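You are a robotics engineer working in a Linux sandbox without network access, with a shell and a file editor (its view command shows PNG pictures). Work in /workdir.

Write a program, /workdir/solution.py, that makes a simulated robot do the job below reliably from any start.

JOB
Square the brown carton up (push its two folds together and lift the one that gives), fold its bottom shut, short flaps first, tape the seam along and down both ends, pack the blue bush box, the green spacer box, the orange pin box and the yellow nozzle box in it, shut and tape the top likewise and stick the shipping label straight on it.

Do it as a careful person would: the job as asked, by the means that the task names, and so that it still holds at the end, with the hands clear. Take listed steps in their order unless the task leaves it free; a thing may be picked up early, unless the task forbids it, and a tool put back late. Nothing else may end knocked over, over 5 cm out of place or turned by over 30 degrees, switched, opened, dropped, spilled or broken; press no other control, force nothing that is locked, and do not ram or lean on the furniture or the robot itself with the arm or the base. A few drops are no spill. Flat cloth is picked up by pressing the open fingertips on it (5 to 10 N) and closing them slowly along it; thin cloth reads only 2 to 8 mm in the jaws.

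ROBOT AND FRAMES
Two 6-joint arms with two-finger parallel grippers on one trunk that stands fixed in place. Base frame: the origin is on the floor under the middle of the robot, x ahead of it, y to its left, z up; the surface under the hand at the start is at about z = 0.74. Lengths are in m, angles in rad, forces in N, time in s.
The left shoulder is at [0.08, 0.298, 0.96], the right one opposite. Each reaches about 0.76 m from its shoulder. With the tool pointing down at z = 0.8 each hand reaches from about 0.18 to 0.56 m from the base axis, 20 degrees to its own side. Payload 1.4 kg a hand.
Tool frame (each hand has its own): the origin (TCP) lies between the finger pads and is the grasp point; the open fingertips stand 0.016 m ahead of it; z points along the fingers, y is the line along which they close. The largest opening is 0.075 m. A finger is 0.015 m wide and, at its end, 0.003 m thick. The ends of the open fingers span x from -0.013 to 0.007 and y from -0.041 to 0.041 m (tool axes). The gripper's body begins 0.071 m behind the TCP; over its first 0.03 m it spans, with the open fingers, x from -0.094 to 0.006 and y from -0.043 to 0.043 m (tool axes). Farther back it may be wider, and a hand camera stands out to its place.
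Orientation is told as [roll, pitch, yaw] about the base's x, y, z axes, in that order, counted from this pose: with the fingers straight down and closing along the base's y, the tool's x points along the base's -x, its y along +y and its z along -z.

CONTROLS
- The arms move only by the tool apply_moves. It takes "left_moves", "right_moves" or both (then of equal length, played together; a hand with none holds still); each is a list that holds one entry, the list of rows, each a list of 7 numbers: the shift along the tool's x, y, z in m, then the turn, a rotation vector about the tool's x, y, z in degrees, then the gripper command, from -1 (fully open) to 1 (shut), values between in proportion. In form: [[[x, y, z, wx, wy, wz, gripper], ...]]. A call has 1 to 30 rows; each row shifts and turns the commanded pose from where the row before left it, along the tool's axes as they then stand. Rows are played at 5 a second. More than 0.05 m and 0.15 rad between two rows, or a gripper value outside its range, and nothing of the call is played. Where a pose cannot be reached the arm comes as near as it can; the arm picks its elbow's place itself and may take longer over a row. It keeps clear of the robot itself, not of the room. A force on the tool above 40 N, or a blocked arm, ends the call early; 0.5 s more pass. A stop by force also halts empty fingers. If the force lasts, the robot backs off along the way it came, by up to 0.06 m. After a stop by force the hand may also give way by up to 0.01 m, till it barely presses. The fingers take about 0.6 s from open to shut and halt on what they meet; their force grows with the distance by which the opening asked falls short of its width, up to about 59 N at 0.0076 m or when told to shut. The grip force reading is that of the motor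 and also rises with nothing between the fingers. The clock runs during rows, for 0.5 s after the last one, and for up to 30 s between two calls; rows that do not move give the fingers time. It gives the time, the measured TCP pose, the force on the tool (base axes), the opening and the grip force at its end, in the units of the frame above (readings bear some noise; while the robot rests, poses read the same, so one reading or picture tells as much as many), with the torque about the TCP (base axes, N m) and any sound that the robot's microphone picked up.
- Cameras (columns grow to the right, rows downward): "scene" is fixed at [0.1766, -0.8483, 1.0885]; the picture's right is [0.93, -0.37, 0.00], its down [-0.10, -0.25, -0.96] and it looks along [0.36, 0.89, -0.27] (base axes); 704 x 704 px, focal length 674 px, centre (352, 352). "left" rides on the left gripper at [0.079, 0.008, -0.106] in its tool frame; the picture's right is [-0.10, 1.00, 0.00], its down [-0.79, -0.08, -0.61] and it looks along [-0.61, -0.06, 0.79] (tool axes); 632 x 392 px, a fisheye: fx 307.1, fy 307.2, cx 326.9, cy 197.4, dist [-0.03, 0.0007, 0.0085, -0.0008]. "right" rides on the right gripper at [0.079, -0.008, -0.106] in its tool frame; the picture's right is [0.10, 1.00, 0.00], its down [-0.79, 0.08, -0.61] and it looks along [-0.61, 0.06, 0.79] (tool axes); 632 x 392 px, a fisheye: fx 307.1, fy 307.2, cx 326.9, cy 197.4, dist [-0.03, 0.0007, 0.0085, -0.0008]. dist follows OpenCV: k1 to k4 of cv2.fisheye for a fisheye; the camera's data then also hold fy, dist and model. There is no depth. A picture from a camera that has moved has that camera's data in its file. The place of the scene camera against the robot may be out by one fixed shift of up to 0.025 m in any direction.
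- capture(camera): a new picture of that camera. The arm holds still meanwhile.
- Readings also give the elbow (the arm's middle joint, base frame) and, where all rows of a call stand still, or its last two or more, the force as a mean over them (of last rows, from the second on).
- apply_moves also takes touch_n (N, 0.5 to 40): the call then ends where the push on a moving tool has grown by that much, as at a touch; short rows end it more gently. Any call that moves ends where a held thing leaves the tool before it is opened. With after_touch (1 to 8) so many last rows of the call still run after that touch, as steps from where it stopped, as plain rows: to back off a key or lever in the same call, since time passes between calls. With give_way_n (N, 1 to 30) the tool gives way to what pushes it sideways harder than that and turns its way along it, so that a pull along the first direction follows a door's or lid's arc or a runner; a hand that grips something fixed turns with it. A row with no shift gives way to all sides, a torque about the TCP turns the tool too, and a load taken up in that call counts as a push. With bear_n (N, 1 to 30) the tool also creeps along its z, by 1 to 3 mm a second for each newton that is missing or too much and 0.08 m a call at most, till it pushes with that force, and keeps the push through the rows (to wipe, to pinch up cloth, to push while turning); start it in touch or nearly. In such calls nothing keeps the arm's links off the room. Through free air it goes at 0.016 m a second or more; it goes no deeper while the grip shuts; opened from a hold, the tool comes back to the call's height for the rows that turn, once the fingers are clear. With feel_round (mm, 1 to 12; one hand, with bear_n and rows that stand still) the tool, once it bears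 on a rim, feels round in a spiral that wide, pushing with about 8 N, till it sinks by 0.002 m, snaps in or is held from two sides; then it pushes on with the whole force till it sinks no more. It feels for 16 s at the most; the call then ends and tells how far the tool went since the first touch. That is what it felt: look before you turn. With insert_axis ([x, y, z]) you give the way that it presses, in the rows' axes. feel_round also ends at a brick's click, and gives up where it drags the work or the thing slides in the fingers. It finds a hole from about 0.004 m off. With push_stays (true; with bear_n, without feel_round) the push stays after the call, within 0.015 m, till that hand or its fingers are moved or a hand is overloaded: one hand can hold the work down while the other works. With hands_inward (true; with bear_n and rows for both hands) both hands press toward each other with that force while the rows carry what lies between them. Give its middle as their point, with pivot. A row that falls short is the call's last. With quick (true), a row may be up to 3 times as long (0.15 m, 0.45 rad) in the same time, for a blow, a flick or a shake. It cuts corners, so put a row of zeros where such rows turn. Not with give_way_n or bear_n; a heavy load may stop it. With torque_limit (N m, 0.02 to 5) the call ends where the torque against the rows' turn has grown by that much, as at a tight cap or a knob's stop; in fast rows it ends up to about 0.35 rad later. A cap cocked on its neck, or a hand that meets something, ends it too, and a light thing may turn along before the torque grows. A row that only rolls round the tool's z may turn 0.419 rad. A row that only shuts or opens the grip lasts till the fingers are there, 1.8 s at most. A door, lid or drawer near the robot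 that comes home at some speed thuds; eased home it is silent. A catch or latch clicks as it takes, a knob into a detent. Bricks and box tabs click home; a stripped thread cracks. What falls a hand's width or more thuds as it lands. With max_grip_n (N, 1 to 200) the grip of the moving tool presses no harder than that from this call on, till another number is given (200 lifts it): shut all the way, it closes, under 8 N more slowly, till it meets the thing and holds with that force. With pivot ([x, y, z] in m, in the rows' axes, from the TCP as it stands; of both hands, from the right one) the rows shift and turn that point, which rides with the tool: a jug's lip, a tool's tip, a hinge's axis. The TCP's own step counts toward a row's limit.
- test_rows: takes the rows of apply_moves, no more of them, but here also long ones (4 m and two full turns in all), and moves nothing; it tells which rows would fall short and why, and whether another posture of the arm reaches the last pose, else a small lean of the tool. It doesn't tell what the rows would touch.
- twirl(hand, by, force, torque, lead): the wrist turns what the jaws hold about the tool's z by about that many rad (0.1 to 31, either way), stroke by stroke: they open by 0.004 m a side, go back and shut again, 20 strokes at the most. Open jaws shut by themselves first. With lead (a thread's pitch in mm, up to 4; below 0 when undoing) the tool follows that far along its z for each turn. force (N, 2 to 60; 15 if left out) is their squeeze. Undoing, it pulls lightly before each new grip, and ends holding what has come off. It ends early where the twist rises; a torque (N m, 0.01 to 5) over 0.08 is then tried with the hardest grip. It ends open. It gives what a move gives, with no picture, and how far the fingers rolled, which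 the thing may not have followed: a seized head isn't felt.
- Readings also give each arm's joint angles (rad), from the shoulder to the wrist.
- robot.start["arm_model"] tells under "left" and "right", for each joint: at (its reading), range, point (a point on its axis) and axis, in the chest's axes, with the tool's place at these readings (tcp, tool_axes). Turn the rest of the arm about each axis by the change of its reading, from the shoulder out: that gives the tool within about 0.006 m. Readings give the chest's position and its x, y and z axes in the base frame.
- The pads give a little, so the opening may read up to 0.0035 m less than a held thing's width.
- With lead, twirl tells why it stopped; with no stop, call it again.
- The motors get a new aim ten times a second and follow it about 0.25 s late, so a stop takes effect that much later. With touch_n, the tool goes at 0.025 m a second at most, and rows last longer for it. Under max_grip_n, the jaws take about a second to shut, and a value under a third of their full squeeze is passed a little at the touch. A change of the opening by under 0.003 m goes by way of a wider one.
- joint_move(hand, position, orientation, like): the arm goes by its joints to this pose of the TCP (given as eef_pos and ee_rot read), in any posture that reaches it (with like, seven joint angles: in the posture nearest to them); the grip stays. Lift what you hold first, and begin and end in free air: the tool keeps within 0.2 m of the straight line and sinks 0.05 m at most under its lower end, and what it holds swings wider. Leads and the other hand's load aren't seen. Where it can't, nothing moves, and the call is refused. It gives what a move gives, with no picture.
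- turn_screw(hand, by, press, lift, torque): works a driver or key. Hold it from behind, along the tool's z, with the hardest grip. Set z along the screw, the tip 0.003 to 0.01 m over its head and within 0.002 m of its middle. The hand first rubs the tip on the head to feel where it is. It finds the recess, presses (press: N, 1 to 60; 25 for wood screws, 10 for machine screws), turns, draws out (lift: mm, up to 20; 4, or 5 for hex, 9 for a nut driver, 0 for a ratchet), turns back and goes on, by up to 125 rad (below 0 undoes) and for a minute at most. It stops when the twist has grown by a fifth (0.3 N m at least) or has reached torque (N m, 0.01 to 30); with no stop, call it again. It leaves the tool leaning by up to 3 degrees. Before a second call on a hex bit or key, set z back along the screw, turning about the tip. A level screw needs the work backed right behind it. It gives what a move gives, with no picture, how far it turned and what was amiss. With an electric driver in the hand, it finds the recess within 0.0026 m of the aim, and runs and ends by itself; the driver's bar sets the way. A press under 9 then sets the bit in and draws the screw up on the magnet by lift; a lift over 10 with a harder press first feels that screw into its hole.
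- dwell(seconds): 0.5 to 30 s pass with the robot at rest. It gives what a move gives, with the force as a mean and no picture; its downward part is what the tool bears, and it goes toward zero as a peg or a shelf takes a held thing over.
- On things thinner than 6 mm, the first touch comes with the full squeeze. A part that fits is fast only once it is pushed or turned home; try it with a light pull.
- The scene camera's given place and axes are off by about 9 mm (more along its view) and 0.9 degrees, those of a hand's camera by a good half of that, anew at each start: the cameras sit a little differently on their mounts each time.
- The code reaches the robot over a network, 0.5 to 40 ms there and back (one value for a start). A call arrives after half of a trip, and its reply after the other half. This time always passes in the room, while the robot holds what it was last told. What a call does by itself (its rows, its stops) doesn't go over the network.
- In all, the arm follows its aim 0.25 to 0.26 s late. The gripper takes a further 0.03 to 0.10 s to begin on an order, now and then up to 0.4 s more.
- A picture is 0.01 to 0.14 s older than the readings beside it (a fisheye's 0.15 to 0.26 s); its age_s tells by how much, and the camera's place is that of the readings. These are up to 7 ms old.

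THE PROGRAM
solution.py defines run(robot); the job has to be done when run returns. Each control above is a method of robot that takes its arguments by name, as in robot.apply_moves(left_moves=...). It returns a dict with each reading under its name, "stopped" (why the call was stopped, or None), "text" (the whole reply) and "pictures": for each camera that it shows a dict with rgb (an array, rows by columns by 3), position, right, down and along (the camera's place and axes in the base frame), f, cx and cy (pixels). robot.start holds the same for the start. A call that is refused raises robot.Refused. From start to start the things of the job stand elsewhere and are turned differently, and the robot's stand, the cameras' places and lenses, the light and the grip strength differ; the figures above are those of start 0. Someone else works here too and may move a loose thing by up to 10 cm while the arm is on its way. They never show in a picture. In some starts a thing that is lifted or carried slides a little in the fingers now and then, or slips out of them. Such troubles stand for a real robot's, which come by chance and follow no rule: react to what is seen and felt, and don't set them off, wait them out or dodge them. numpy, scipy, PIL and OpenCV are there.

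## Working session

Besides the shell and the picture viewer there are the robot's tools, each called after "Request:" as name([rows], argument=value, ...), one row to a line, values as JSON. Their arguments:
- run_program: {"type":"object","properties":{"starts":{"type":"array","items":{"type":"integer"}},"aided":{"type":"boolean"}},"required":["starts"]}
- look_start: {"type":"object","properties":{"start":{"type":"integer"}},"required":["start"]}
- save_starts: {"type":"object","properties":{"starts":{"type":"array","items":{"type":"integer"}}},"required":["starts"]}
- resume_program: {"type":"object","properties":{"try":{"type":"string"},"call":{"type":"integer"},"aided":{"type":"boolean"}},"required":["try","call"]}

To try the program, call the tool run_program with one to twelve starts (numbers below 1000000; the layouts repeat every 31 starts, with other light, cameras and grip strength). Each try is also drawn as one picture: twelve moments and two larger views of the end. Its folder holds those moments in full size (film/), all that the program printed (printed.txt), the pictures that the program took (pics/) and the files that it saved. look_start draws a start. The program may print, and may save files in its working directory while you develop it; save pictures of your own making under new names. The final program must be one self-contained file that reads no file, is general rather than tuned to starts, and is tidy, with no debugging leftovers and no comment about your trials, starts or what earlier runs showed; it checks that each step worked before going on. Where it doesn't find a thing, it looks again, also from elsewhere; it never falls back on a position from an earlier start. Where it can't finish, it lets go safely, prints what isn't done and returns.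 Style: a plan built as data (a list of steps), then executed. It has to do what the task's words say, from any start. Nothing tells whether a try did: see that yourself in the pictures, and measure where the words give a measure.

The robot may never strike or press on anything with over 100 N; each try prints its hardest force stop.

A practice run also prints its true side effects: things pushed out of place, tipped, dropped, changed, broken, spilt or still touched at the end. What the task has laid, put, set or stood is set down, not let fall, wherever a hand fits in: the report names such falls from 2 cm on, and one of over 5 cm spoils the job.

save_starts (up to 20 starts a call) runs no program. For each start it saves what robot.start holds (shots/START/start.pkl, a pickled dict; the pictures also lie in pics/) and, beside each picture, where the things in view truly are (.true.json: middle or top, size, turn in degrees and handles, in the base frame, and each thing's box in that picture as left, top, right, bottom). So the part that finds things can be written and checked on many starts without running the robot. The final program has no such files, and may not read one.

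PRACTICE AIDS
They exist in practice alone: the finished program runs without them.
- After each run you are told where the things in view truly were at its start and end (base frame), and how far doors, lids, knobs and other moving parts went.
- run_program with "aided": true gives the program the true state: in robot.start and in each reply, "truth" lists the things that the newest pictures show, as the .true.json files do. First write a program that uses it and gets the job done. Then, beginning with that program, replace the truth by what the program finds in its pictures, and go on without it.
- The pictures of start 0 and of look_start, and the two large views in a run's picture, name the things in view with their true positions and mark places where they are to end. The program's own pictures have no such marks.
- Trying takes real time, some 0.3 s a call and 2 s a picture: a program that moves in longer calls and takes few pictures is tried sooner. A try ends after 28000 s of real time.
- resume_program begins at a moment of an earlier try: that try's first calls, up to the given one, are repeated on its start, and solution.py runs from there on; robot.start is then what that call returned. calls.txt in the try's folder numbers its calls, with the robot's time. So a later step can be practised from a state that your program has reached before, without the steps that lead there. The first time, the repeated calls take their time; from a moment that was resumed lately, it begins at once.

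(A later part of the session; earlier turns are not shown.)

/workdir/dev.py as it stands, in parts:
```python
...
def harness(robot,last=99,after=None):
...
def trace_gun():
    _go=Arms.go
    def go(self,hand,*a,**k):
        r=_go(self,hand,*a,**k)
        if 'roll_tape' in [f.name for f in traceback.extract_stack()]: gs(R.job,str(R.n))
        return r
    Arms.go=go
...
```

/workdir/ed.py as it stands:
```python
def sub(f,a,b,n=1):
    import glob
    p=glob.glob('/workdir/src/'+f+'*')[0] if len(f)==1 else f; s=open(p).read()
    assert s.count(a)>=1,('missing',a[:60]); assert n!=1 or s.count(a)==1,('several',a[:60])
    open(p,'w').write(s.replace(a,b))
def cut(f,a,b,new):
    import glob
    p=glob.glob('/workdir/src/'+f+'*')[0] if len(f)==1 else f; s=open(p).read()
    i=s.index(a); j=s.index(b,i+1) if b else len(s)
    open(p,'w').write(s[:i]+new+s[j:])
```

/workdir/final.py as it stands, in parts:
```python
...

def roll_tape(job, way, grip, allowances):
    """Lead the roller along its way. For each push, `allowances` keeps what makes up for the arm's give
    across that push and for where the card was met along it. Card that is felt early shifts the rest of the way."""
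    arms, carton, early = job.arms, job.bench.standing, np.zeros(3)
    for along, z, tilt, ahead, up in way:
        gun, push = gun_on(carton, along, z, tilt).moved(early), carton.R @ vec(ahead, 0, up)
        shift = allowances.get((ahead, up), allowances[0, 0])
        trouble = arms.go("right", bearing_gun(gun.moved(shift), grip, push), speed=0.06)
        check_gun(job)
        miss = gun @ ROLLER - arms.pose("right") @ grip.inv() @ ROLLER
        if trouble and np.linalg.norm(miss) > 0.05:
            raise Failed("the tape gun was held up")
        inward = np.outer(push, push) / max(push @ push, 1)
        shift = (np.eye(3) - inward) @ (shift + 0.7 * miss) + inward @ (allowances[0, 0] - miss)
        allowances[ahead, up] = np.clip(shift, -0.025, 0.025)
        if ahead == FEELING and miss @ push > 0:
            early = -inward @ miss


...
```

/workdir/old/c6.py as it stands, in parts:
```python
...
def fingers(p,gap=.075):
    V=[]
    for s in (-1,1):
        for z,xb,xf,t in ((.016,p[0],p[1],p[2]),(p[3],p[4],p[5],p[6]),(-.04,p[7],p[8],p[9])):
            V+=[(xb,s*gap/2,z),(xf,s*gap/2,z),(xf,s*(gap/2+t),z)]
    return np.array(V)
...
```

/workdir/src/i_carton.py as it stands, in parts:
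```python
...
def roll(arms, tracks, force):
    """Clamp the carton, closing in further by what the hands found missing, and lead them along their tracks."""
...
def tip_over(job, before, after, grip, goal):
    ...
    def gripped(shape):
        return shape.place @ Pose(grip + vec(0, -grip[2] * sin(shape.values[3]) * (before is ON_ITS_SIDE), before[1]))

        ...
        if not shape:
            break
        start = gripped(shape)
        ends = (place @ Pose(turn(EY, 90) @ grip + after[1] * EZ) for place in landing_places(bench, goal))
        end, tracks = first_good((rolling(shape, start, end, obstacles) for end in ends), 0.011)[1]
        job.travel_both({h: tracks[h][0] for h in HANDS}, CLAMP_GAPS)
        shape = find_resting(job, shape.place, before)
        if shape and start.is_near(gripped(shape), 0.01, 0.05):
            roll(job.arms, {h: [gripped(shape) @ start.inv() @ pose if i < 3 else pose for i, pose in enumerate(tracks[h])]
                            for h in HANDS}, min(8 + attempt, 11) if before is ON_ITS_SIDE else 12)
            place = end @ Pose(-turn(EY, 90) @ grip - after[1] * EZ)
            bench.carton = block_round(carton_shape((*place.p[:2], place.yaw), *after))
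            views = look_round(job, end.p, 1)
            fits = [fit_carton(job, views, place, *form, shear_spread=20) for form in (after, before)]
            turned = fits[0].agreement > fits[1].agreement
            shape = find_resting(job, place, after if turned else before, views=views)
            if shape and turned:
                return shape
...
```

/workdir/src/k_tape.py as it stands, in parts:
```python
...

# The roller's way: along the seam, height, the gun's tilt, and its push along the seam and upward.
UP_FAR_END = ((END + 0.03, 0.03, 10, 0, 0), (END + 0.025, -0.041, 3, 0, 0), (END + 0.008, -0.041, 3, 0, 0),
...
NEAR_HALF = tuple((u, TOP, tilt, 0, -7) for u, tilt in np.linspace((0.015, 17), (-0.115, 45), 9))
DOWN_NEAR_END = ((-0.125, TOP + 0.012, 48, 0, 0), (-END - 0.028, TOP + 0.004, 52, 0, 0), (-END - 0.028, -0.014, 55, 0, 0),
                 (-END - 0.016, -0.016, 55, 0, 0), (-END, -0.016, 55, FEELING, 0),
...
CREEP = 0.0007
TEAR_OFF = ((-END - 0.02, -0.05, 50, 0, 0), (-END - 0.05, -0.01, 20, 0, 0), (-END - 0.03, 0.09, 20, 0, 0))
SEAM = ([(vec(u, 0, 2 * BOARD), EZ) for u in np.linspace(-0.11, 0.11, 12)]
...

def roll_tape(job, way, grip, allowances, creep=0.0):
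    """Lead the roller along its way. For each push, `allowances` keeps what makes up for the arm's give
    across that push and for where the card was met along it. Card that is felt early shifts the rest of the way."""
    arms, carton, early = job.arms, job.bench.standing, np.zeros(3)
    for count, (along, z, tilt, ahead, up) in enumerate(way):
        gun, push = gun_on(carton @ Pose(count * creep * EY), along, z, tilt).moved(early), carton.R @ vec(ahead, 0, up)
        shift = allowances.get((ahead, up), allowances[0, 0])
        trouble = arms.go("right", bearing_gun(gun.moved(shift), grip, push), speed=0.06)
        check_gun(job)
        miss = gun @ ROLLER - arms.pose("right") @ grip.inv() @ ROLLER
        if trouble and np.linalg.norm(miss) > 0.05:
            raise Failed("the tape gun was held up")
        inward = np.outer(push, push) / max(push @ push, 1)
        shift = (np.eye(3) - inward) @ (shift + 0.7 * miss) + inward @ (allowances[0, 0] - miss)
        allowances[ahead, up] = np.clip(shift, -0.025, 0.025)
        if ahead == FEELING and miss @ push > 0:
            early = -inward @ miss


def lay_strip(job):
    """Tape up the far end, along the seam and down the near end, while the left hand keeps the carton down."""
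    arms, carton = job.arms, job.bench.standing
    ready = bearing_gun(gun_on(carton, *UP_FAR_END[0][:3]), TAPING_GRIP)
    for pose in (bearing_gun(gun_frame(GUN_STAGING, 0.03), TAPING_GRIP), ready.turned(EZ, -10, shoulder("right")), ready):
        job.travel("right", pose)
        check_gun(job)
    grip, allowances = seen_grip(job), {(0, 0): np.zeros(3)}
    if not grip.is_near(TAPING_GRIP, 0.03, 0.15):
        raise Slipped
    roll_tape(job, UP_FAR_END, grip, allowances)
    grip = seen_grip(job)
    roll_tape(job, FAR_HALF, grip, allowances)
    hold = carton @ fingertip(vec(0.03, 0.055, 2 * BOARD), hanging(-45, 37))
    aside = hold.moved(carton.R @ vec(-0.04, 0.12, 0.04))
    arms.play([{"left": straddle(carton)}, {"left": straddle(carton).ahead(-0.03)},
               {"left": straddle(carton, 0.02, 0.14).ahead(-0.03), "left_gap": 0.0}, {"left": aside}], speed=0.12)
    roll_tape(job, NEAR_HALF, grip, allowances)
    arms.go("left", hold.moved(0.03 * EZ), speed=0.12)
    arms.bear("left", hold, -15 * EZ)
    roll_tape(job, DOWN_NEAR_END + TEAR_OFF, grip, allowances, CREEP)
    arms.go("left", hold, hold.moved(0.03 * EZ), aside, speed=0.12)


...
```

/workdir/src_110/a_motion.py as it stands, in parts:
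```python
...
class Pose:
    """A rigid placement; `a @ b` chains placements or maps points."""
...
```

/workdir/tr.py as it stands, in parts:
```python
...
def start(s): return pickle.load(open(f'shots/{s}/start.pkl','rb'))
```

```bash
cd /workdir && cat > e.py <<'EOF'
from ed import *
cut('k','DOWN_NEAR_END = (','TEAR_OFF = ','''OVER_NEAR_END = ((-0.125, TOP + 0.012, 48, 0, 0), (-END - 0.028, TOP + 0.004, 52, 0, 0), (-END - 0.028, -0.014, 55, 0, 0),
                 (-END - 0.016, -0.016, 55, 0, 0, 0.002), (-END, -0.016, 55, FEELING, 0, 0.002))
# Height, tilt and aim beside the seam of the dabs on the near end, each of which turns the gun a little in the fingers.
DABS = ((-0.009, 55, 0.004), (-0.02, 55, 0.006), (-0.033, 55, 0.007), (-0.045, 53, 0.009), (-0.046, 53, 0.018), (-0.047, 53, 0.026))
''')
sub('k',"# The roller's way: along the seam, height, the gun's tilt, and its push along the seam and upward.",
"# The roller's way: along the seam, height, the gun's tilt, its push along the seam and upward, and maybe its aim beside the seam.")
sub('k','def roll_tape(job, way, grip, allowances, creep=0.0):','def roll_tape(job, way, grip, allowances):')
sub('k','for count, (along, z, tilt, ahead, up) in enumerate(way):','for along, z, tilt, ahead, up, *aside in way:')
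sub('k','Pose(count * creep * EY)','Pose(sum(aside) * EY)')
sub('k','roll_tape(job, DOWN_NEAR_END + TEAR_OFF, grip, allowances, CREEP)','roll_tape(job, down_near_end(arms), grip, allowances)')
sub('k','def lay_strip(job):','''def down_near_end(arms):
    """The roller's way down the near end; the lowest dab is repeated while the tape is not heard to run."""
    yield from OVER_NEAR_END
    for z, tilt, aside in DABS:
        yield -END - 0.008, z, tilt, 0, 0, aside
        yield -END, z, tilt, 5, 0, aside
        if z < -0.04 and "rip" in arms.heard:
            break
        yield -END - 0.012, z, tilt, 0, 0, aside
    yield from TEAR_OFF


def lay_strip(job):''')
sub('i','''            roll(job.arms, {h: [gripped(shape) @ start.inv() @ pose if i < 3 else pose for i, pose in enumerate(tracks[h])]
                            for h in HANDS}, min(8 + attempt, 11) if before is ON_ITS_SIDE else 12)''','''            force = min(8 + attempt, 11) if before is ON_ITS_SIDE else 12
            roll(job.arms, {h: [gripped(shape) @ start.inv() @ pose if i < 3 else pose for i, pose in enumerate(tracks[h])]
                            for h in HANDS}, force)''')
EOF
python3 e.py; cat > solution.py <<'EOF'
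import sys; sys.path.insert(0,'/workdir')
from dev import *
def run(robot): trace_gun(); harness(robot)
EOF
cat src/*.py > /tmp/f.py; python3 -m pyflakes /tmp/f.py 2>&1 | head; awk 'length>140' /tmp/f.py; python3 -c "import dev"; grep -n "DABS\|CREEP\|DOWN_NEAR" src/*.py | cut -c1-80
```

```text
python3.13: No module named pyflakes
src/k_tape.py:31:DABS = ((-0.009, 55, 0.004), (-0.02, 55, 0.006), (-0.033, 55, 0
src/k_tape.py:277:    for z, tilt, aside in DABS:
```

Request:
run_program(starts=[2000,2001,1006,177,2008,2010,2012,2014,2005,2007,2009,2011], aided=true)

```text
start 2000: the program ran to its end; ended at 980 s after 642 calls; force stops 0; side effects: none; picture: runs/114_start2000/film.png
truly, at the start (base frame, m): blue bush box middle [0.381, 0.021, 0.759], turned 163.0 degrees; brown carton inside top [0.461, -0.172, 0.828], turned -118.0 degrees; green spacer box middle [0.343, 0.125, 0.757], turned -125.0 degrees; orange pin box middle [0.478, 0.011, 0.755], turned 15.0 degrees; yellow nozzle box middle [0.545, 0.111, 0.758], turned -72.0 degrees; shipping label middle [0.648, 0.082, 0.815], turned -80.0 degrees; brown carton front bottom flap middle [0.417, -0.149, 0.742], turned to 0.0 degrees (shut 90.0, open 0.0); brown carton back bottom flap middle [0.338, -0.299, 0.752], turned to 0.0 degrees (shut 90.0, open 0.0); brown carton left bottom flap middle [0.437, -0.12, 0.749], turned to 0.0 degrees (shut 90.0, open 0.0); brown carton right bottom flap middle [0.325, -0.332, 0.745], turned to -0.0 degrees (shut 90.0, open 0.0); notes bin middle [0.52, 0.265, 0.802], turned -90.0 degrees; brown carton back wall middle [0.421, -0.343, 0.752], turned to 178.0 degrees (shut 90.0, open 0.0); brown carton left wall middle [0.517, -0.162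, 0.749], turned to 2.0 degrees (shut 90.0, open 0.0); brown carton right wall middle [0.405, -0.374, 0.745], turned to 2.0 degrees (shut 90.0, open 0.0); brown carton front top flap middle [0.583, -0.236, 0.742], turned to 0.0 degrees (shut 90.0, open 0.0); label feeder middle [0.674, 0.086, 0.777], turned -80.0 degrees
truly, at the end (base frame, m): brown carton middle [0.375, -0.202, 0.792], turned 152.0 degrees; shipping label middle [0.399, -0.157, 0.845], turned -119.0 degrees; brown carton front top flap middle [0.395, -0.164, 0.843], turned to 90.2 degrees (shut 90.0, open 0.0); brown carton right top flap middle [0.344, -0.087, 0.835], turned to 95.3 degrees (shut 90.0, open 0.0); brown carton left top flap middle [0.483, -0.162, 0.839], turned to 89.9 degrees (shut 90.0, open 0.0); notes bin middle [0.52, 0.265, 0.802], turned -90.0 degrees; brown carton back top flap middle [0.432, -0.084, 0.843], turned to 90.1 degrees (shut 90.0, open 0.0); brown carton front bottom flap middle [0.395, -0.164, 0.742], turned to 90.0 degrees (shut 90.0, open 0.0); brown carton right wall middle [0.306, -0.068, 0.792], turned to 88.4 degrees (shut 90.0, open 0.0); brown carton left wall middle [0.522, -0.181, 0.792], turned to 88.4 degrees (shut 90.0, open 0.0); brown carton back wall middle [0.452, -0.046, 0.792], turned to 91.6 degrees (shut 90.0, open 0.0); red tape gun middle [0.502, -0.574, 0.769], turned 16.0 degrees
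truly, parts that move: brown carton front bottom flap turns from 90 (shut) to 0 (open) degrees: 0 at the start, -2.4 to 90.3 on the way, 90 at the end; brown carton back bottom flap turns from 90 (shut) to 0 (open) degrees: 0 at the start, -1 to 90.3 on the way, 90 at the end; brown carton left bottom flap turns from 90 (shut) to 0 (open) degrees: 0 at the start, 0 to 160.4 on the way, 89.7 at the end; brown carton right bottom flap turns from 90 (shut) to 0 (open) degrees: -0 at the start, -0 to 106.8 on the way, 89.7 at the end; brown carton back wall turns from 90 (shut) to 0 (open) degrees: 178 at the start, 45 to 178 on the way, 91.6 at the end; brown carton left wall turns from 90 (shut) to 0 (open) degrees: 2 at the start, 2 to 135 on the way, 88.4 at the end; brown carton right wall turns from 90 (shut) to 0 (open) degrees: 2 at the start, 2 to 135 on the way, 88.4 at the end; brown carton front top flap turns from 90 (shut) to 0 (open) degrees: 0 at the start, -1.3 to 90.3 on the way, 90.2 at the end
0#21 1#44 2#74 3#92 4#103 5#209 6#298 7#336 8#347 9#367 10#385 11#403 12#421 13#518 14#597 15#608 16#637 17#642 DONE 642 [399 -157 845] [3 -38 5] [76 114 0] y-1.1 t0 [0.845, 0.845] tip [-333 327 167] w75.0

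start 2001: the program ran to its end; ended at 1020 s after 656 calls; force stops 0; side effects: none; picture: runs/114_start2001/film.png
truly, at the start (base frame, m): brown carton middle [0.448, -0.19, 0.742], turned -62.0 degrees; blue bush box middle [0.32, 0.007, 0.759], turned -47.0 degrees; brown carton inside top [0.409, -0.211, 0.828], turned -62.0 degrees; green spacer box middle [0.341, 0.112, 0.757], turned -100.0 degrees; orange pin box middle [0.432, 0.05, 0.755], turned -172.0 degrees; yellow nozzle box middle [0.633, -0.106, 0.758], turned 93.0 degrees; shipping label middle [0.55, 0.047, 0.815], turned -77.0 degrees; brown carton left bottom flap middle [0.352, -0.202, 0.749], turned to 0.0 degrees (shut 90.0, open 0.0); brown carton front bottom flap middle [0.365, -0.235, 0.742], turned to 0.0 degrees (shut 90.0, open 0.0); brown carton left wall middle [0.431, -0.159, 0.749], turned to 2.0 degrees (shut 90.0, open 0.0); brown carton back bottom flap middle [0.446, -0.384, 0.752], turned to 0.0 degrees (shut 90.0, open 0.0); brown carton back wall middle [0.528, -0.34, 0.752], turned to 178.0 degrees (shut 90.0, open 0.0); brown carton right bottom flap middle [0.466, -0.414, 0.745], turned to -0.0 degrees (shut 90.0, open 0.0); brown carton left top flap middle [0.511, -0.117, 0.749], turned to 0.0 degrees (shut 90.0, open 0.0); brown carton front top flap middle [0.531, -0.146, 0.742], turned to 0.0 degrees (shut 90.0, open 0.0); notes bin middle [0.47, 0.265, 0.802], turned -90.0 degrees
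truly, at the end (base frame, m): brown carton middle [0.376, -0.207, 0.792], turned 155.0 degrees; brown carton inside top [0.413, -0.129, 0.748], turned 155.0 degrees; shipping label middle [0.393, -0.161, 0.845], turned -116.0 degrees; brown carton front top flap middle [0.395, -0.168, 0.843], turned to 90.2 degrees (shut 90.0, open 0.0); brown carton right top flap middle [0.34, -0.093, 0.835], turned to 95.7 degrees (shut 90.0, open 0.0); notes bin middle [0.47, 0.268, 0.802], turned -91.0 degrees; brown carton left top flap middle [0.482, -0.162, 0.839], turned to 89.9 degrees (shut 90.0, open 0.0); brown carton back top flap middle [0.427, -0.087, 0.843], turned to 90.1 degrees (shut 90.0, open 0.0); brown carton right wall middle [0.301, -0.076, 0.792], turned to 88.5 degrees (shut 90.0, open 0.0); brown carton front bottom flap middle [0.395, -0.168, 0.742], turned to 90.0 degrees (shut 90.0, open 0.0); brown carton left wall middle [0.521, -0.179, 0.792], turned to 88.5 degrees (shut 90.0, open 0.0); brown carton back wall middle [0.446, -0.048, 0.792], turned to 91.5 degrees (shut 90.0, open 0.0); red tape gun middle [0.428, -0.653, 0.769], turned 3.0 degrees
truly, parts that move: brown carton left bottom flap turns from 90 (shut) to 0 (open) degrees: 0 at the start, 0 to 161.8 on the way, 89.7 at the end; brown carton front bottom flap turns from 90 (shut) to 0 (open) degrees: 0 at the start, -2.6 to 90.3 on the way, 90 at the end; brown carton left wall turns from 90 (shut) to 0 (open) degrees: 2 at the start, 2 to 135 on the way, 88.5 at the end; brown carton back bottom flap turns from 90 (shut) to 0 (open) degrees: 0 at the start, -3 to 90.3 on the way, 90 at the end; brown carton back wall turns from 90 (shut) to 0 (open) degrees: 178 at the start, 45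 to 178 on the way, 91.5 at the end; brown carton right bottom flap turns from 90 (shut) to 0 (open) degrees: -0 at the start, -0 to 99.5 on the way, 89.7 at the end; brown carton left top flap turns from 90 (shut) to 0 (open) degrees: 0 at the start, -1.2 to 99.1 on the way, 89.9 at the end; brown carton front top flap turns from 90 (shut) to 0 (open) degrees: 0 at the start, -1.4 to 90.3 on the way, 90.2 at the end
0#21 1#56 2#85 3#103 4#124 5#220 6#309 7#348 8#359 9#378 10#396 11#414 12#433 13#529 14#607 15#618 16#651 17#656 DONE 656 [393 -161 845] [-3 -31 5] [76 114 0] y-1.2 t0 [0.845, 0.845] tip [-316 364 164] w74.9

start 1006: the program ran to its end; ended at 1014 s after 655 calls; force stops 0; side effects: none; picture: runs/114_start1006/film.png
truly, at the start (base frame, m): brown carton middle [0.426, -0.139, 0.742], turned -89.0 degrees; blue bush box middle [0.473, 0.153, 0.759], turned -14.0 degrees; brown carton inside top [0.382, -0.14, 0.828], turned -89.0 degrees; green spacer box middle [0.35, 0.15, 0.757], turned -68.0 degrees; orange pin box middle [0.386, 0.06, 0.755], turned 106.0 degrees; yellow nozzle box middle [0.675, -0.017, 0.758], turned -102.0 degrees; shipping label middle [0.635, 0.121, 0.815], turned -62.0 degrees; brown carton left bottom flap middle [0.336, -0.105, 0.749], turned to 0.0 degrees (shut 90.0, open 0.0); brown carton front bottom flap middle [0.333, -0.14, 0.742], turned to 0.0 degrees (shut 90.0, open 0.0); brown carton left wall middle [0.426, -0.104, 0.749], turned to 2.0 degrees (shut 90.0, open 0.0); brown carton back bottom flap middle [0.335, -0.31, 0.752], turned to 0.0 degrees (shut 90.0, open 0.0); brown carton left top flap middle [0.516, -0.102, 0.749], turned to 0.0 degrees (shut 90.0, open 0.0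); brown carton back wall middle [0.429, -0.309, 0.752], turned to 178.0 degrees (shut 90.0, open 0.0); brown carton front top flap middle [0.52, -0.137, 0.742], turned to 0.0 degrees (shut 90.0, open 0.0); brown carton right bottom flap middle [0.34, -0.345, 0.745], turned to -0.0 degrees (shut 90.0, open 0.0); brown carton right wall middle [0.429, -0.344, 0.745], turned to 2.0 degrees (shut 90.0, open 0.0)
truly, at the end (base frame, m): brown carton middle [0.399, -0.194, 0.792], turned 158.0 degrees; shipping label middle [0.416, -0.153, 0.845], turned -113.0 degrees; brown carton front top flap middle [0.415, -0.154, 0.843], turned to 90.2 degrees (shut 90.0, open 0.0); brown carton right top flap middle [0.358, -0.084, 0.835], turned to 95.1 degrees (shut 90.0, open 0.0); brown carton left top flap middle [0.504, -0.144, 0.839], turned to 89.9 degrees (shut 90.0, open 0.0); brown carton right wall middle [0.319, -0.067, 0.792], turned to 89.8 degrees (shut 90.0, open 0.0); brown carton back top flap middle [0.448, -0.073, 0.843], turned to 90.1 degrees (shut 90.0, open 0.0); notes bin middle [0.52, 0.315, 0.802], turned -90.0 degrees; brown carton front bottom flap middle [0.415, -0.154, 0.742], turned to 90.0 degrees (shut 90.0, open 0.0); brown carton left wall middle [0.544, -0.16, 0.792], turned to 89.8 degrees (shut 90.0, open 0.0); red tape gun middle [0.473, -0.557, 0.769], turned 3.0 degrees; brown carton back bottom flap middle [0.448, -0.073, 0.742], turned to 90.0 degrees (shut 90.0, open 0.0); brown carton back wall middle [0.464, -0.033, 0.792], turned to 90.2 degrees (shut 90.0, open 0.0)
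truly, parts that move: brown carton left bottom flap turns from 90 (shut) to 0 (open) degrees: 0 at the start, 0 to 160.1 on the way, 89.7 at the end; brown carton front bottom flap turns from 90 (shut) to 0 (open) degrees: 0 at the start, -1.5 to 90.3 on the way, 90 at the end; brown carton left wall turns from 90 (shut) to 0 (open) degrees: 2 at the start, 2 to 135 on the way, 89.8 at the end; brown carton back bottom flap turns from 90 (shut) to 0 (open) degrees: 0 at the start, -0.3 to 90.3 on the way, 90 at the end; brown carton left top flap turns from 90 (shut) to 0 (open) degrees: 0 at the start, -0.1 to 98 on the way, 89.9 at the end; brown carton back wall turns from 90 (shut) to 0 (open) degrees: 178 at the start, 45 to 178 on the way, 90.2 at the end; brown carton front top flap turns from 90 (shut) to 0 (open) degrees: 0 at the start, -1.8 to 90.3 on the way, 90.2 at the end; brown carton right bottom flap turns from 90 (shut) to 0 (open) degrees: -0 at the start, -0 to 99.3 on the way, 89.7 at the end
0#21   NOTE #29 t52 shift_a_box:102>take_box:68 stopped in row 1 (left hand): the held thing left the tool
1#60 2#89 3#109 4#130 5#226 6#322 7#360 8#361 9#380 10#398 11#416 12#435 13#531   NOTE #594 t892 lay_strip:306>roll_tape:262 heard: snap, rip
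14#610 15#621 16#650 17#655 DONE 655 [416 -153 845] [7 -29 5] [76 114 0] y0.4 t0 [0.845, 0.845] tip [-314 355 165] w75.0

start 177: the program ran to its end; ended at 1030 s after 662 calls; force stops 0; side effects: none; picture: runs/114_start177/film.png
truly, at the start (base frame, m): blue bush box middle [0.431, 0.242, 0.759], turned 151.0 degrees; brown carton inside top [0.432, -0.206, 0.828], turned -79.0 degrees; green spacer box middle [0.573, 0.008, 0.757], turned 175.0 degrees; orange pin box middle [0.557, 0.134, 0.755], turned 170.0 degrees; yellow nozzle box middle [0.737, -0.049, 0.758], turned 84.0 degrees; shipping label middle [0.726, 0.076, 0.815], turned -96.0 degrees; brown carton left bottom flap middle [0.381, -0.18, 0.749], turned to 0.0 degrees (shut 90.0, open 0.0); brown carton front bottom flap middle [0.384, -0.215, 0.742], turned to 0.0 degrees (shut 90.0, open 0.0); brown carton left wall middle [0.469, -0.163, 0.749], turned to 2.0 degrees (shut 90.0, open 0.0); brown carton back bottom flap middle [0.415, -0.382, 0.752], turned to 0.0 degrees (shut 90.0, open 0.0); brown carton left top flap middle [0.558, -0.146, 0.749], turned to 0.0 degrees (shut 90.0, open 0.0); brown carton front top flap middle [0.568, -0.18, 0.742], turned to 0.0 degrees (shut 90.0, open 0.0); brown carton right bottom flap middle [0.426, -0.416, 0.745], turned to -0.0 degrees (shut 90.0, open 0.0); brown carton back wall middle [0.508, -0.365, 0.752], turned to 178.0 degrees (shut 90.0, open 0.0); brown carton right wall middle [0.514, -0.399, 0.745], turned to 2.0 degrees (shut 90.0, open 0.0)
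truly, at the end (base frame, m): brown carton middle [0.425, -0.16, 0.792], turned 152.0 degrees; shipping label middle [0.449, -0.11, 0.845], turned -119.0 degrees; brown carton front top flap middle [0.446, -0.121, 0.843], turned to 90.2 degrees (shut 90.0, open 0.0); brown carton right top flap middle [0.395, -0.044, 0.836], turned to 94.7 degrees (shut 90.0, open 0.0); brown carton left top flap middle [0.533, -0.12, 0.839], turned to 89.9 degrees (shut 90.0, open 0.0); brown carton front bottom flap middle [0.446, -0.121, 0.742], turned to 90.0 degrees (shut 90.0, open 0.0); brown carton right wall middle [0.357, -0.025, 0.792], turned to 88.5 degrees (shut 90.0, open 0.0); brown carton back top flap middle [0.483, -0.042, 0.843], turned to 90.1 degrees (shut 90.0, open 0.0); notes bin middle [0.62, 0.265, 0.802], turned -90.0 degrees; brown carton left wall middle [0.572, -0.139, 0.792], turned to 88.5 degrees (shut 90.0, open 0.0)
truly, parts that move: brown carton left bottom flap turns from 90 (shut) to 0 (open) degrees: 0 at the start, 0 to 159.7 on the way, 89.7 at the end; brown carton front bottom flap turns from 90 (shut) to 0 (open) degrees: 0 at the start, -2.6 to 90.3 on the way, 90 at the end; brown carton left wall turns from 90 (shut) to 0 (open) degrees: 2 at the start, 2 to 135 on the way, 88.5 at the end; brown carton back bottom flap turns from 90 (shut) to 0 (open) degrees: 0 at the start, -0.3 to 90.3 on the way, 90 at the end; brown carton left top flap turns from 90 (shut) to 0 (open) degrees: 0 at the start, -1.2 to 102.7 on the way, 89.9 at the end; brown carton front top flap turns from 90 (shut) to 0 (open) degrees: 0 at the start, -1.1 to 90.3 on the way, 90.2 at the end; brown carton right bottom flap turns from 90 (shut) to 0 (open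) degrees: -0 at the start, -0 to 103.6 on the way, 89.7 at the end; brown carton back wall turns from 90 (shut) to 0 (open) degrees: 178 at the start, 45 to 178 on the way, 91.5 at the end
0#21 1#67 2#96 3#114 4#125 5#231 6#320 7#357 8#368 9#386 10#404 11#422 12#441 13#537 14#617 15#628 16#657 17#662 DONE 662 [449 -110 845] [4 -29 5] [76 114 0] y-1.4 t0 [0.845, 0.845] tip [-356 279 165] w75.0

start 2008: the program ran to its end; ended at 1622 s after 1095 calls; force stops 0; side effects: none; picture: runs/114_start2008/film.png
truly, at the start (base frame, m): brown carton middle [0.501, -0.229, 0.742], turned -68.0 degrees; blue bush box middle [0.439, 0.017, 0.759], turned 77.0 degrees; brown carton inside top [0.46, -0.245, 0.828], turned -68.0 degrees; green spacer box middle [0.442, 0.179, 0.757], turned 103.0 degrees; orange pin box middle [0.72, -0.058, 0.755], turned -64.0 degrees; yellow nozzle box middle [0.561, -0.009, 0.758], turned -81.0 degrees; shipping label middle [0.744, 0.086, 0.815], turned -119.0 degrees; brown carton left bottom flap middle [0.405, -0.229, 0.749], turned to 0.0 degrees (shut 90.0, open 0.0); brown carton front bottom flap middle [0.414, -0.263, 0.742], turned to 0.0 degrees (shut 90.0, open 0.0); brown carton left wall middle [0.488, -0.196, 0.749], turned to 2.0 degrees (shut 90.0, open 0.0); brown carton left top flap middle [0.572, -0.163, 0.749], turned to 0.0 degrees (shut 90.0, open 0.0); notes bin middle [0.62, 0.265, 0.802], turned -90.0 degrees; brown carton back bottom flap middle [0.477, -0.421, 0.752], turned to 0.0 degrees (shut 90.0, open 0.0); brown carton front top flap middle [0.588, -0.194, 0.742], turned to 0.0 degrees (shut 90.0, open 0.0); brown carton right bottom flap middle [0.494, -0.452, 0.745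], turned to -0.0 degrees (shut 90.0, open 0.0); brown carton back wall middle [0.564, -0.386, 0.752], turned to 178.0 degrees (shut 90.0, open 0.0)
truly, at the end (base frame, m): brown carton middle [0.417, -0.17, 0.792], turned 151.0 degrees; shipping label middle [0.441, -0.131, 0.845], turned -119.0 degrees; brown carton front top flap middle [0.439, -0.132, 0.843], turned to 90.1 degrees (shut 90.0, open 0.0); brown carton right top flap middle [0.39, -0.054, 0.835], turned to 96.0 degrees (shut 90.0, open 0.0); brown carton left top flap middle [0.526, -0.133, 0.839], turned to 89.9 degrees (shut 90.0, open 0.0); brown carton right wall middle [0.352, -0.033, 0.792], turned to 88.4 degrees (shut 90.0, open 0.0); brown carton back top flap middle [0.477, -0.054, 0.843], turned to 90.1 degrees (shut 90.0, open 0.0); brown carton left wall middle [0.564, -0.153, 0.792], turned to 88.4 degrees (shut 90.0, open 0.0); notes bin middle [0.62, 0.266, 0.802], turned -90.0 degrees; brown carton back bottom flap middle [0.477, -0.054, 0.742], turned to 90.0 degrees (shut 90.0, open 0.0); brown carton back wall middle [0.499, -0.016, 0.792], turned to 91.6 degrees (shut 90.0, open 0.0)
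truly, parts that move: brown carton left bottom flap turns from 90 (shut) to 0 (open) degrees: 0 at the start, 0 to 163.3 on the way, 89.7 at the end; brown carton front bottom flap turns from 90 (shut) to 0 (open) degrees: 0 at the start, -1.9 to 90.3 on the way, 90 at the end; brown carton left wall turns from 90 (shut) to 0 (open) degrees: 2 at the start, 2 to 135 on the way, 88.4 at the end; brown carton left top flap turns from 90 (shut) to 0 (open) degrees: 0 at the start, -1.4 to 98.5 on the way, 89.9 at the end; brown carton back bottom flap turns from 90 (shut) to 0 (open) degrees: 0 at the start, -0.1 to 90.3 on the way, 90 at the end; brown carton front top flap turns from 90 (shut) to 0 (open) degrees: 0 at the start, -1.8 to 90.3 on the way, 90.1 at the end; brown carton right bottom flap turns from 90 (shut) to 0 (open) degrees: -0 at the start, -0 to 101.2 on the way, 89.7 at the end; brown carton back wall turns from 90 (shut) to 0 (open) degrees: 178 at the start, 45 to 178 on the way, 91.6 at the end
0#21 1#70 2#99 3#117 4#138 5#234   NOTE #296 t450 lay_strip:306>roll_tape:262 heard: snap, rip
NOT TAPED   NOTE #392 t584 lay_strip:306>roll_tape:262 heard: snap, rip
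NOT TAPED   NOTE #489 t718 lay_strip:306>roll_tape:262 heard: snap, rip
NOT TAPED   NOTE #587 t856 lay_strip:306>roll_tape:262 heard: snap, rip
NOT TAPED 6#718 7#754 8#765 9#783 10#802 11#821 12#839 13#955 14#1035 15#1056 16#1090 17#1095 DONE 1095 [441 -131 845] [10 -30 5] [76 114 0] y1.4 t0 [0.845, 0.845] tip [-366 283 168] w74.6

start 2010: the program ran to its end; ended at 1000 s after 644 calls; force stops 0; side effects: none; picture: runs/114_start2010/film.png
truly, at the start (base frame, m): brown carton middle [0.48, -0.205, 0.742], turned -75.0 degrees; blue bush box middle [0.457, 0.002, 0.759], turned 176.0 degrees; brown carton inside top [0.437, -0.217, 0.828], turned -75.0 degrees; green spacer box middle [0.43, 0.169, 0.757], turned -56.0 degrees; orange pin box middle [0.633, -0.02, 0.755], turned 93.0 degrees; yellow nozzle box middle [0.604, 0.108, 0.758], turned 130.0 degrees; shipping label middle [0.746, 0.049, 0.815], turned -97.0 degrees; brown carton left bottom flap middle [0.384, -0.194, 0.749], turned to 0.0 degrees (shut 90.0, open 0.0); brown carton front bottom flap middle [0.389, -0.229, 0.742], turned to 0.0 degrees (shut 90.0, open 0.0); brown carton left wall middle [0.471, -0.171, 0.749], turned to 2.0 degrees (shut 90.0, open 0.0); brown carton back bottom flap middle [0.433, -0.394, 0.752], turned to 0.0 degrees (shut 90.0, open 0.0); brown carton left top flap middle [0.558, -0.148, 0.749], turned to 0.0 degrees (shut 90.0, open 0.0); brown carton front top flap middle [0.57, -0.181, 0.742], turned to 0.0 degrees (shut 90.0, open 0.0); brown carton back wall middle [0.524, -0.369, 0.752], turned to 178.0 degrees (shut 90.0, open 0.0); brown carton right bottom flap middle [0.446, -0.426, 0.745], turned to -0.0 degrees (shut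 90.0, open 0.0); brown carton right wall middle [0.533, -0.403, 0.745], turned to 2.0 degrees (shut 90.0, open 0.0)
truly, at the end (base frame, m): brown carton middle [0.427, -0.165, 0.792], turned 154.0 degrees; shipping label middle [0.446, -0.124, 0.845], turned -117.0 degrees; brown carton front top flap middle [0.446, -0.126, 0.843], turned to 90.2 degrees (shut 90.0, open 0.0); brown carton right top flap middle [0.394, -0.052, 0.834], turned to 97.0 degrees (shut 90.0, open 0.0); brown carton left top flap middle [0.536, -0.121, 0.839], turned to 89.9 degrees (shut 90.0, open 0.0); brown carton right wall middle [0.355, -0.033, 0.792], turned to 90.0 degrees (shut 90.0, open 0.0); brown carton front bottom flap middle [0.446, -0.126, 0.742], turned to 90.0 degrees (shut 90.0, open 0.0); brown carton back top flap middle [0.484, -0.047, 0.843], turned to 90.1 degrees (shut 90.0, open 0.0); brown carton left wall middle [0.575, -0.14, 0.792], turned to 90.0 degrees (shut 90.0, open 0.0); notes bin middle [0.618, 0.266, 0.802], turned -91.0 degrees; red tape gun middle [0.549, -0.562, 0.769], turned 9.0 degrees
truly, parts that move: brown carton left bottom flap turns from 90 (shut) to 0 (open) degrees: 0 at the start, 0 to 164 on the way, 89.7 at the end; brown carton front bottom flap turns from 90 (shut) to 0 (open) degrees: 0 at the start, -3 to 90.3 on the way, 90 at the end; brown carton left wall turns from 90 (shut) to 0 (open) degrees: 2 at the start, 2 to 135 on the way, 90 at the end; brown carton back bottom flap turns from 90 (shut) to 0 (open) degrees: 0 at the start, -1.6 to 90.3 on the way, 90 at the end; brown carton left top flap turns from 90 (shut) to 0 (open) degrees: 0 at the start, 0 to 99.1 on the way, 89.9 at the end; brown carton front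 top flap turns from 90 (shut) to 0 (open) degrees: 0 at the start, -1.2 to 90.3 on the way, 90.2 at the end; brown carton back wall turns from 90 (shut) to 0 (open) degrees: 178 at the start, 45 to 178 on the way, 90 at the end; brown carton right bottom flap turns from 90 (shut) to 0 (open) degrees: -0 at the start, -0 to 101.9 on the way, 89.7 at the end
0#27 1#50 2#79 3#98 4#109 5#205 6#301   NOTE #311 t487 tip_over:304>roll:269 the left wrist leant on something, up to 7 N
  NOTE #312 t494 tip_over:304>roll:272 the left wrist leant on something, up to 7 N
  NOTE #313 t495 tip_over:304>roll:272 the left wrist leant on something, up to 4 N
7#338 8#349 9#367 10#385 11#403 12#421 13#518   NOTE #583 t873 lay_strip:306>roll_tape:262 heard: snap, rip
14#599 15#610 16#639 17#644 DONE 644 [446 -124 845] [-3 -34 5] [76 114 0] y0.4 t0 [0.845, 0.845] tip [-365 290 169] w74.2

start 2012: the program ran to its end; ended at 942 s after 630 calls; force stops 0; side effects: none; picture: runs/114_start2012/film.png
truly, at the start (base frame, m): brown carton middle [0.408, -0.129, 0.742], turned -78.0 degrees; blue bush box middle [0.445, 0.084, 0.759], turned 123.0 degrees; brown carton inside top [0.364, -0.139, 0.828], turned -78.0 degrees; green spacer box middle [0.392, 0.24, 0.757], turned 25.0 degrees; orange pin box middle [0.567, 0.111, 0.755], turned -116.0 degrees; yellow nozzle box middle [0.492, 0.211, 0.758], turned 154.0 degrees; shipping label middle [0.696, 0.16, 0.815], turned -73.0 degrees; brown carton left bottom flap middle [0.313, -0.114, 0.749], turned to 0.0 degrees (shut 90.0, open 0.0); brown carton front bottom flap middle [0.316, -0.149, 0.742], turned to 0.0 degrees (shut 90.0, open 0.0); brown carton left wall middle [0.4, -0.095, 0.749], turned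 to 2.0 degrees (shut 90.0, open 0.0); brown carton back bottom flap middle [0.352, -0.315, 0.752], turned to 0.0 degrees (shut 90.0, open 0.0); brown carton back wall middle [0.444, -0.296, 0.752], turned to 178.0 degrees (shut 90.0, open 0.0); brown carton right bottom flap middle [0.363, -0.349, 0.745], turned to -0.0 degrees (shut 90.0, open 0.0); brown carton left top flap middle [0.488, -0.076, 0.749], turned to 0.0 degrees (shut 90.0, open 0.0); brown carton front top flap middle [0.5, -0.11, 0.742], turned to 0.0 degrees (shut 90.0, open 0.0); brown carton right wall middle [0.451, -0.33, 0.745], turned to 2.0 degrees (shut 90.0, open 0.0)
truly, at the end (base frame, m): brown carton middle [0.383, -0.206, 0.792], turned 156.0 degrees; brown carton inside top [0.419, -0.127, 0.748], turned 156.0 degrees; shipping label middle [0.397, -0.169, 0.845], turned -115.0 degrees; brown carton front top flap middle [0.401, -0.167, 0.843], turned to 90.1 degrees (shut 90.0, open 0.0); brown carton right top flap middle [0.347, -0.094, 0.834], turned to 96.7 degrees (shut 90.0, open 0.0); brown carton left top flap middle [0.49, -0.16, 0.839], turned to 89.8 degrees (shut 90.0, open 0.0); brown carton back top flap middle [0.437, -0.087, 0.843], turned to 90.1 degrees (shut 90.0, open 0.0); brown carton right wall middle [0.308, -0.077, 0.792], turned to 89.7 degrees (shut 90.0, open 0.0); brown carton front bottom flap middle [0.401, -0.167, 0.742], turned to 90.0 degrees (shut 90.0, open 0.0); brown carton left wall middle [0.53, -0.178, 0.792], turned to 89.7 degrees (shut 90.0, open 0.0); notes bin middle [0.57, 0.365, 0.802], turned -90.0 degrees; brown carton back wall middle [0.454, -0.048, 0.792], turned to 90.3 degrees (shut 90.0, open 0.0); red tape gun middle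 [0.583, -0.491, 0.769], turned 27.0 degrees
truly, parts that move: brown carton left bottom flap turns from 90 (shut) to 0 (open) degrees: 0 at the start, 0 to 163.1 on the way, 89.7 at the end; brown carton front bottom flap turns from 90 (shut) to 0 (open) degrees: 0 at the start, -1.6 to 90.3 on the way, 90 at the end; brown carton left wall turns from 90 (shut) to 0 (open) degrees: 2 at the start, 2 to 135 on the way, 89.7 at the end; brown carton back bottom flap turns from 90 (shut) to 0 (open) degrees: 0 at the start, -0.3 to 90.3 on the way, 90 at the end; brown carton back wall turns from 90 (shut) to 0 (open) degrees: 178 at the start, 45 to 178 on the way, 90.3 at the end; brown carton right bottom flap turns from 90 (shut) to 0 (open) degrees: -0 at the start, -0 to 103 on the way, 89.7 at the end; brown carton left top flap turns from 90 (shut) to 0 (open) degrees: 0 at the start, 0 to 98.7 on the way, 89.8 at the end; brown carton front top flap turns from 90 (shut) to 0 (open) degrees: 0 at the start, -1.2 to 90.3 on the way, 90.1 at the end
0#24 1#25 2#54 3#72 4#83 5#179 6#276 7#313 8#324 9#342   NOTE #349 t550 pack:38>take_box:65 stopped in row 3 (left hand): the held thing left the tool
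10#373 11#392 12#411 13#507   NOTE #569 t821 lay_strip:306>roll_tape:262 heard: snap, rip
14#585 15#596 16#625 17#630 DONE 630 [397 -169 845] [3 -33 5] [76 114 0] y1.2 t0 [0.845, 0.846] tip [-332 360 164] w75.0

start 2014: the program ran to its end; ended at 963 s after 635 calls; force stops 0; side effects: none; picture: runs/114_start2014/film.png
truly, at the start (base frame, m): brown carton middle [0.438, -0.189, 0.742], turned -80.0 degrees; blue bush box middle [0.371, 0.037, 0.759], turned -40.0 degrees; brown carton inside top [0.394, -0.197, 0.828], turned -80.0 degrees; green spacer box middle [0.5, 0.005, 0.757], turned 61.0 degrees; orange pin box middle [0.593, -0.016, 0.755], turned 180.0 degrees; yellow nozzle box middle [0.51, 0.101, 0.758], turned -166.0 degrees; shipping label middle [0.714, 0.073, 0.815], turned -69.0 degrees; brown carton left bottom flap middle [0.344, -0.17, 0.749], turned to 0.0 degrees (shut 90.0, open 0.0); brown carton front bottom flap middle [0.346, -0.205, 0.742], turned to 0.0 degrees (shut 90.0, open 0.0); brown carton left wall middle [0.432, -0.154, 0.749], turned to 2.0 degrees (shut 90.0, open 0.0); brown carton back bottom flap middle [0.375, -0.372, 0.752], turned to 0.0 degrees (shut 90.0, open 0.0); brown carton left top flap middle [0.521, -0.139, 0.749], turned to 0.0 degrees (shut 90.0, open 0.0); brown carton front top flap middle [0.531, -0.173, 0.742], turned to 0.0 degrees (shut 90.0, open 0.0); brown carton back wall middle [0.468, -0.356, 0.752], turned to 178.0 degrees (shut 90.0, open 0.0); brown carton right bottom flap middle [0.385, -0.406, 0.745], turned to -0.0 degrees (shut 90.0, open 0.0); brown carton right wall middle [0.474, -0.391, 0.745], turned to 2.0 degrees (shut 90.0, open 0.0)
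truly, at the end (base frame, m): brown carton middle [0.383, -0.212, 0.792], turned 157.0 degrees; brown carton inside top [0.418, -0.133, 0.748], turned 157.0 degrees; shipping label middle [0.399, -0.18, 0.845], turned -114.0 degrees; brown carton front top flap middle [0.4, -0.173, 0.843], turned to 90.1 degrees (shut 90.0, open 0.0); brown carton right top flap middle [0.345, -0.102, 0.833], turned to 98.7 degrees (shut 90.0, open 0.0); brown carton left top flap middle [0.49, -0.164, 0.839], turned to 89.9 degrees (shut 90.0, open 0.0); brown carton right wall middle [0.306, -0.085, 0.792], turned to 90.3 degrees (shut 90.0, open 0.0); brown carton back top flap middle [0.436, -0.093, 0.843], turned to 90.1 degrees (shut 90.0, open 0.0); brown carton front bottom flap middle [0.4, -0.173, 0.742], turned to 90.0 degrees (shut 90.0, open 0.0); brown carton left wall middle [0.53, -0.181, 0.792], turned to 90.3 degrees (shut 90.0, open 0.0); notes bin middle [0.57, 0.265, 0.802], turned -90.0 degrees; brown carton back wall middle [0.453, -0.053, 0.792], turned to 89.7 degrees (shut 90.0, open 0.0); red tape gun middle [0.536, -0.58, 0.769], turned 19.0 degrees
truly, parts that move: brown carton left bottom flap turns from 90 (shut) to 0 (open) degrees: 0 at the start, 0 to 164.9 on the way, 89.7 at the end; brown carton front bottom flap turns from 90 (shut) to 0 (open) degrees: 0 at the start, -1.8 to 90.3 on the way, 90 at the end; brown carton left wall turns from 90 (shut) to 0 (open) degrees: 2 at the start, 2 to 135 on the way, 90.3 at the end; brown carton back bottom flap turns from 90 (shut) to 0 (open) degrees: 0 at the start, -1.6 to 90.3 on the way, 90 at the end; brown carton left top flap turns from 90 (shut) to 0 (open) degrees: 0 at the start, 0 to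 98.7 on the way, 89.9 at the end; brown carton front top flap turns from 90 (shut) to 0 (open) degrees: 0 at the start, -0.5 to 90.3 on the way, 90.1 at the end; brown carton back wall turns from 90 (shut) to 0 (open) degrees: 178 at the start, 45 to 178 on the way, 89.7 at the end; brown carton right bottom flap turns from 90 (shut) to 0 (open) degrees: -0 at the start, -0 to 101.3 on the way, 89.7 at the end
0#21 1#44 2#73 3#92 4#103 5#199 6#296 7#333 8#344 9#362 10#380 11#398 12#416 13#512   NOTE #574 t841 lay_strip:306>roll_tape:262 heard: rip, snap, rip
14#590 15#601 16#630 17#635 DONE 635 [399 -180 845] [3 -42 5] [76 114 0] y0.4 t0 [0.845, 0.845] tip [-323 371 160] w75.1

start 2005: the program ran to its end; ended at 969 s after 643 calls; force stops 0; side effects: none; picture: runs/114_start2005/film.png
truly, at the start (base frame, m): brown carton middle [0.4, -0.145, 0.742], turned -90.0 degrees; blue bush box middle [0.305, 0.043, 0.759], turned -76.0 degrees; brown carton inside top [0.355, -0.145, 0.828], turned -90.0 degrees; green spacer box middle [0.255, 0.235, 0.757], turned -19.0 degrees; orange pin box middle [0.463, 0.059, 0.755], turned 89.0 degrees; yellow nozzle box middle [0.406, 0.18, 0.758], turned -146.0 degrees; shipping label middle [0.57, 0.105, 0.815], turned -90.0 degrees; brown carton left bottom flap middle [0.31, -0.11, 0.749], turned to 0.0 degrees (shut 90.0, open 0.0); brown carton front bottom flap middle [0.306, -0.145, 0.742], turned to 0.0 degrees (shut 90.0, open 0.0); brown carton left wall middle [0.4, -0.11, 0.749], turned to 2.0 degrees (shut 90.0, open 0.0); brown carton back bottom flap middle [0.306, -0.315, 0.752], turned to 0.0 degrees (shut 90.0, open 0.0); brown carton back wall middle [0.4, -0.315, 0.752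], turned to 178.0 degrees (shut 90.0, open 0.0); brown carton left top flap middle [0.49, -0.11, 0.749], turned to 0.0 degrees (shut 90.0, open 0.0); brown carton front top flap middle [0.494, -0.145, 0.742], turned to 0.0 degrees (shut 90.0, open 0.0); brown carton right bottom flap middle [0.31, -0.35, 0.745], turned to -0.0 degrees (shut 90.0, open 0.0); brown carton right wall middle [0.4, -0.35, 0.745], turned to 2.0 degrees (shut 90.0, open 0.0)
truly, at the end (base frame, m): brown carton middle [0.373, -0.201, 0.792], turned 150.0 degrees; shipping label middle [0.4, -0.155, 0.845], turned -122.0 degrees; brown carton front top flap middle [0.395, -0.164, 0.843], turned to 90.1 degrees (shut 90.0, open 0.0); notes bin middle [0.473, 0.321, 0.802], turned -91.0 degrees; brown carton right top flap middle [0.348, -0.085, 0.834], turned to 97.2 degrees (shut 90.0, open 0.0); brown carton left top flap middle [0.483, -0.166, 0.839], turned to 89.8 degrees (shut 90.0, open 0.0); brown carton back top flap middle [0.437, -0.087, 0.843], turned to 90.0 degrees (shut 90.0, open 0.0); brown carton right wall middle [0.31, -0.064, 0.792], turned to 89.1 degrees (shut 90.0, open 0.0); brown carton left wall middle [0.521, -0.187, 0.792], turned to 89.1 degrees (shut 90.0, open 0.0); red tape gun middle [0.425, -0.559, 0.769], turned 10.0 degrees; brown carton back wall middle [0.458, -0.05, 0.792], turned to 90.9 degrees (shut 90.0, open 0.0)
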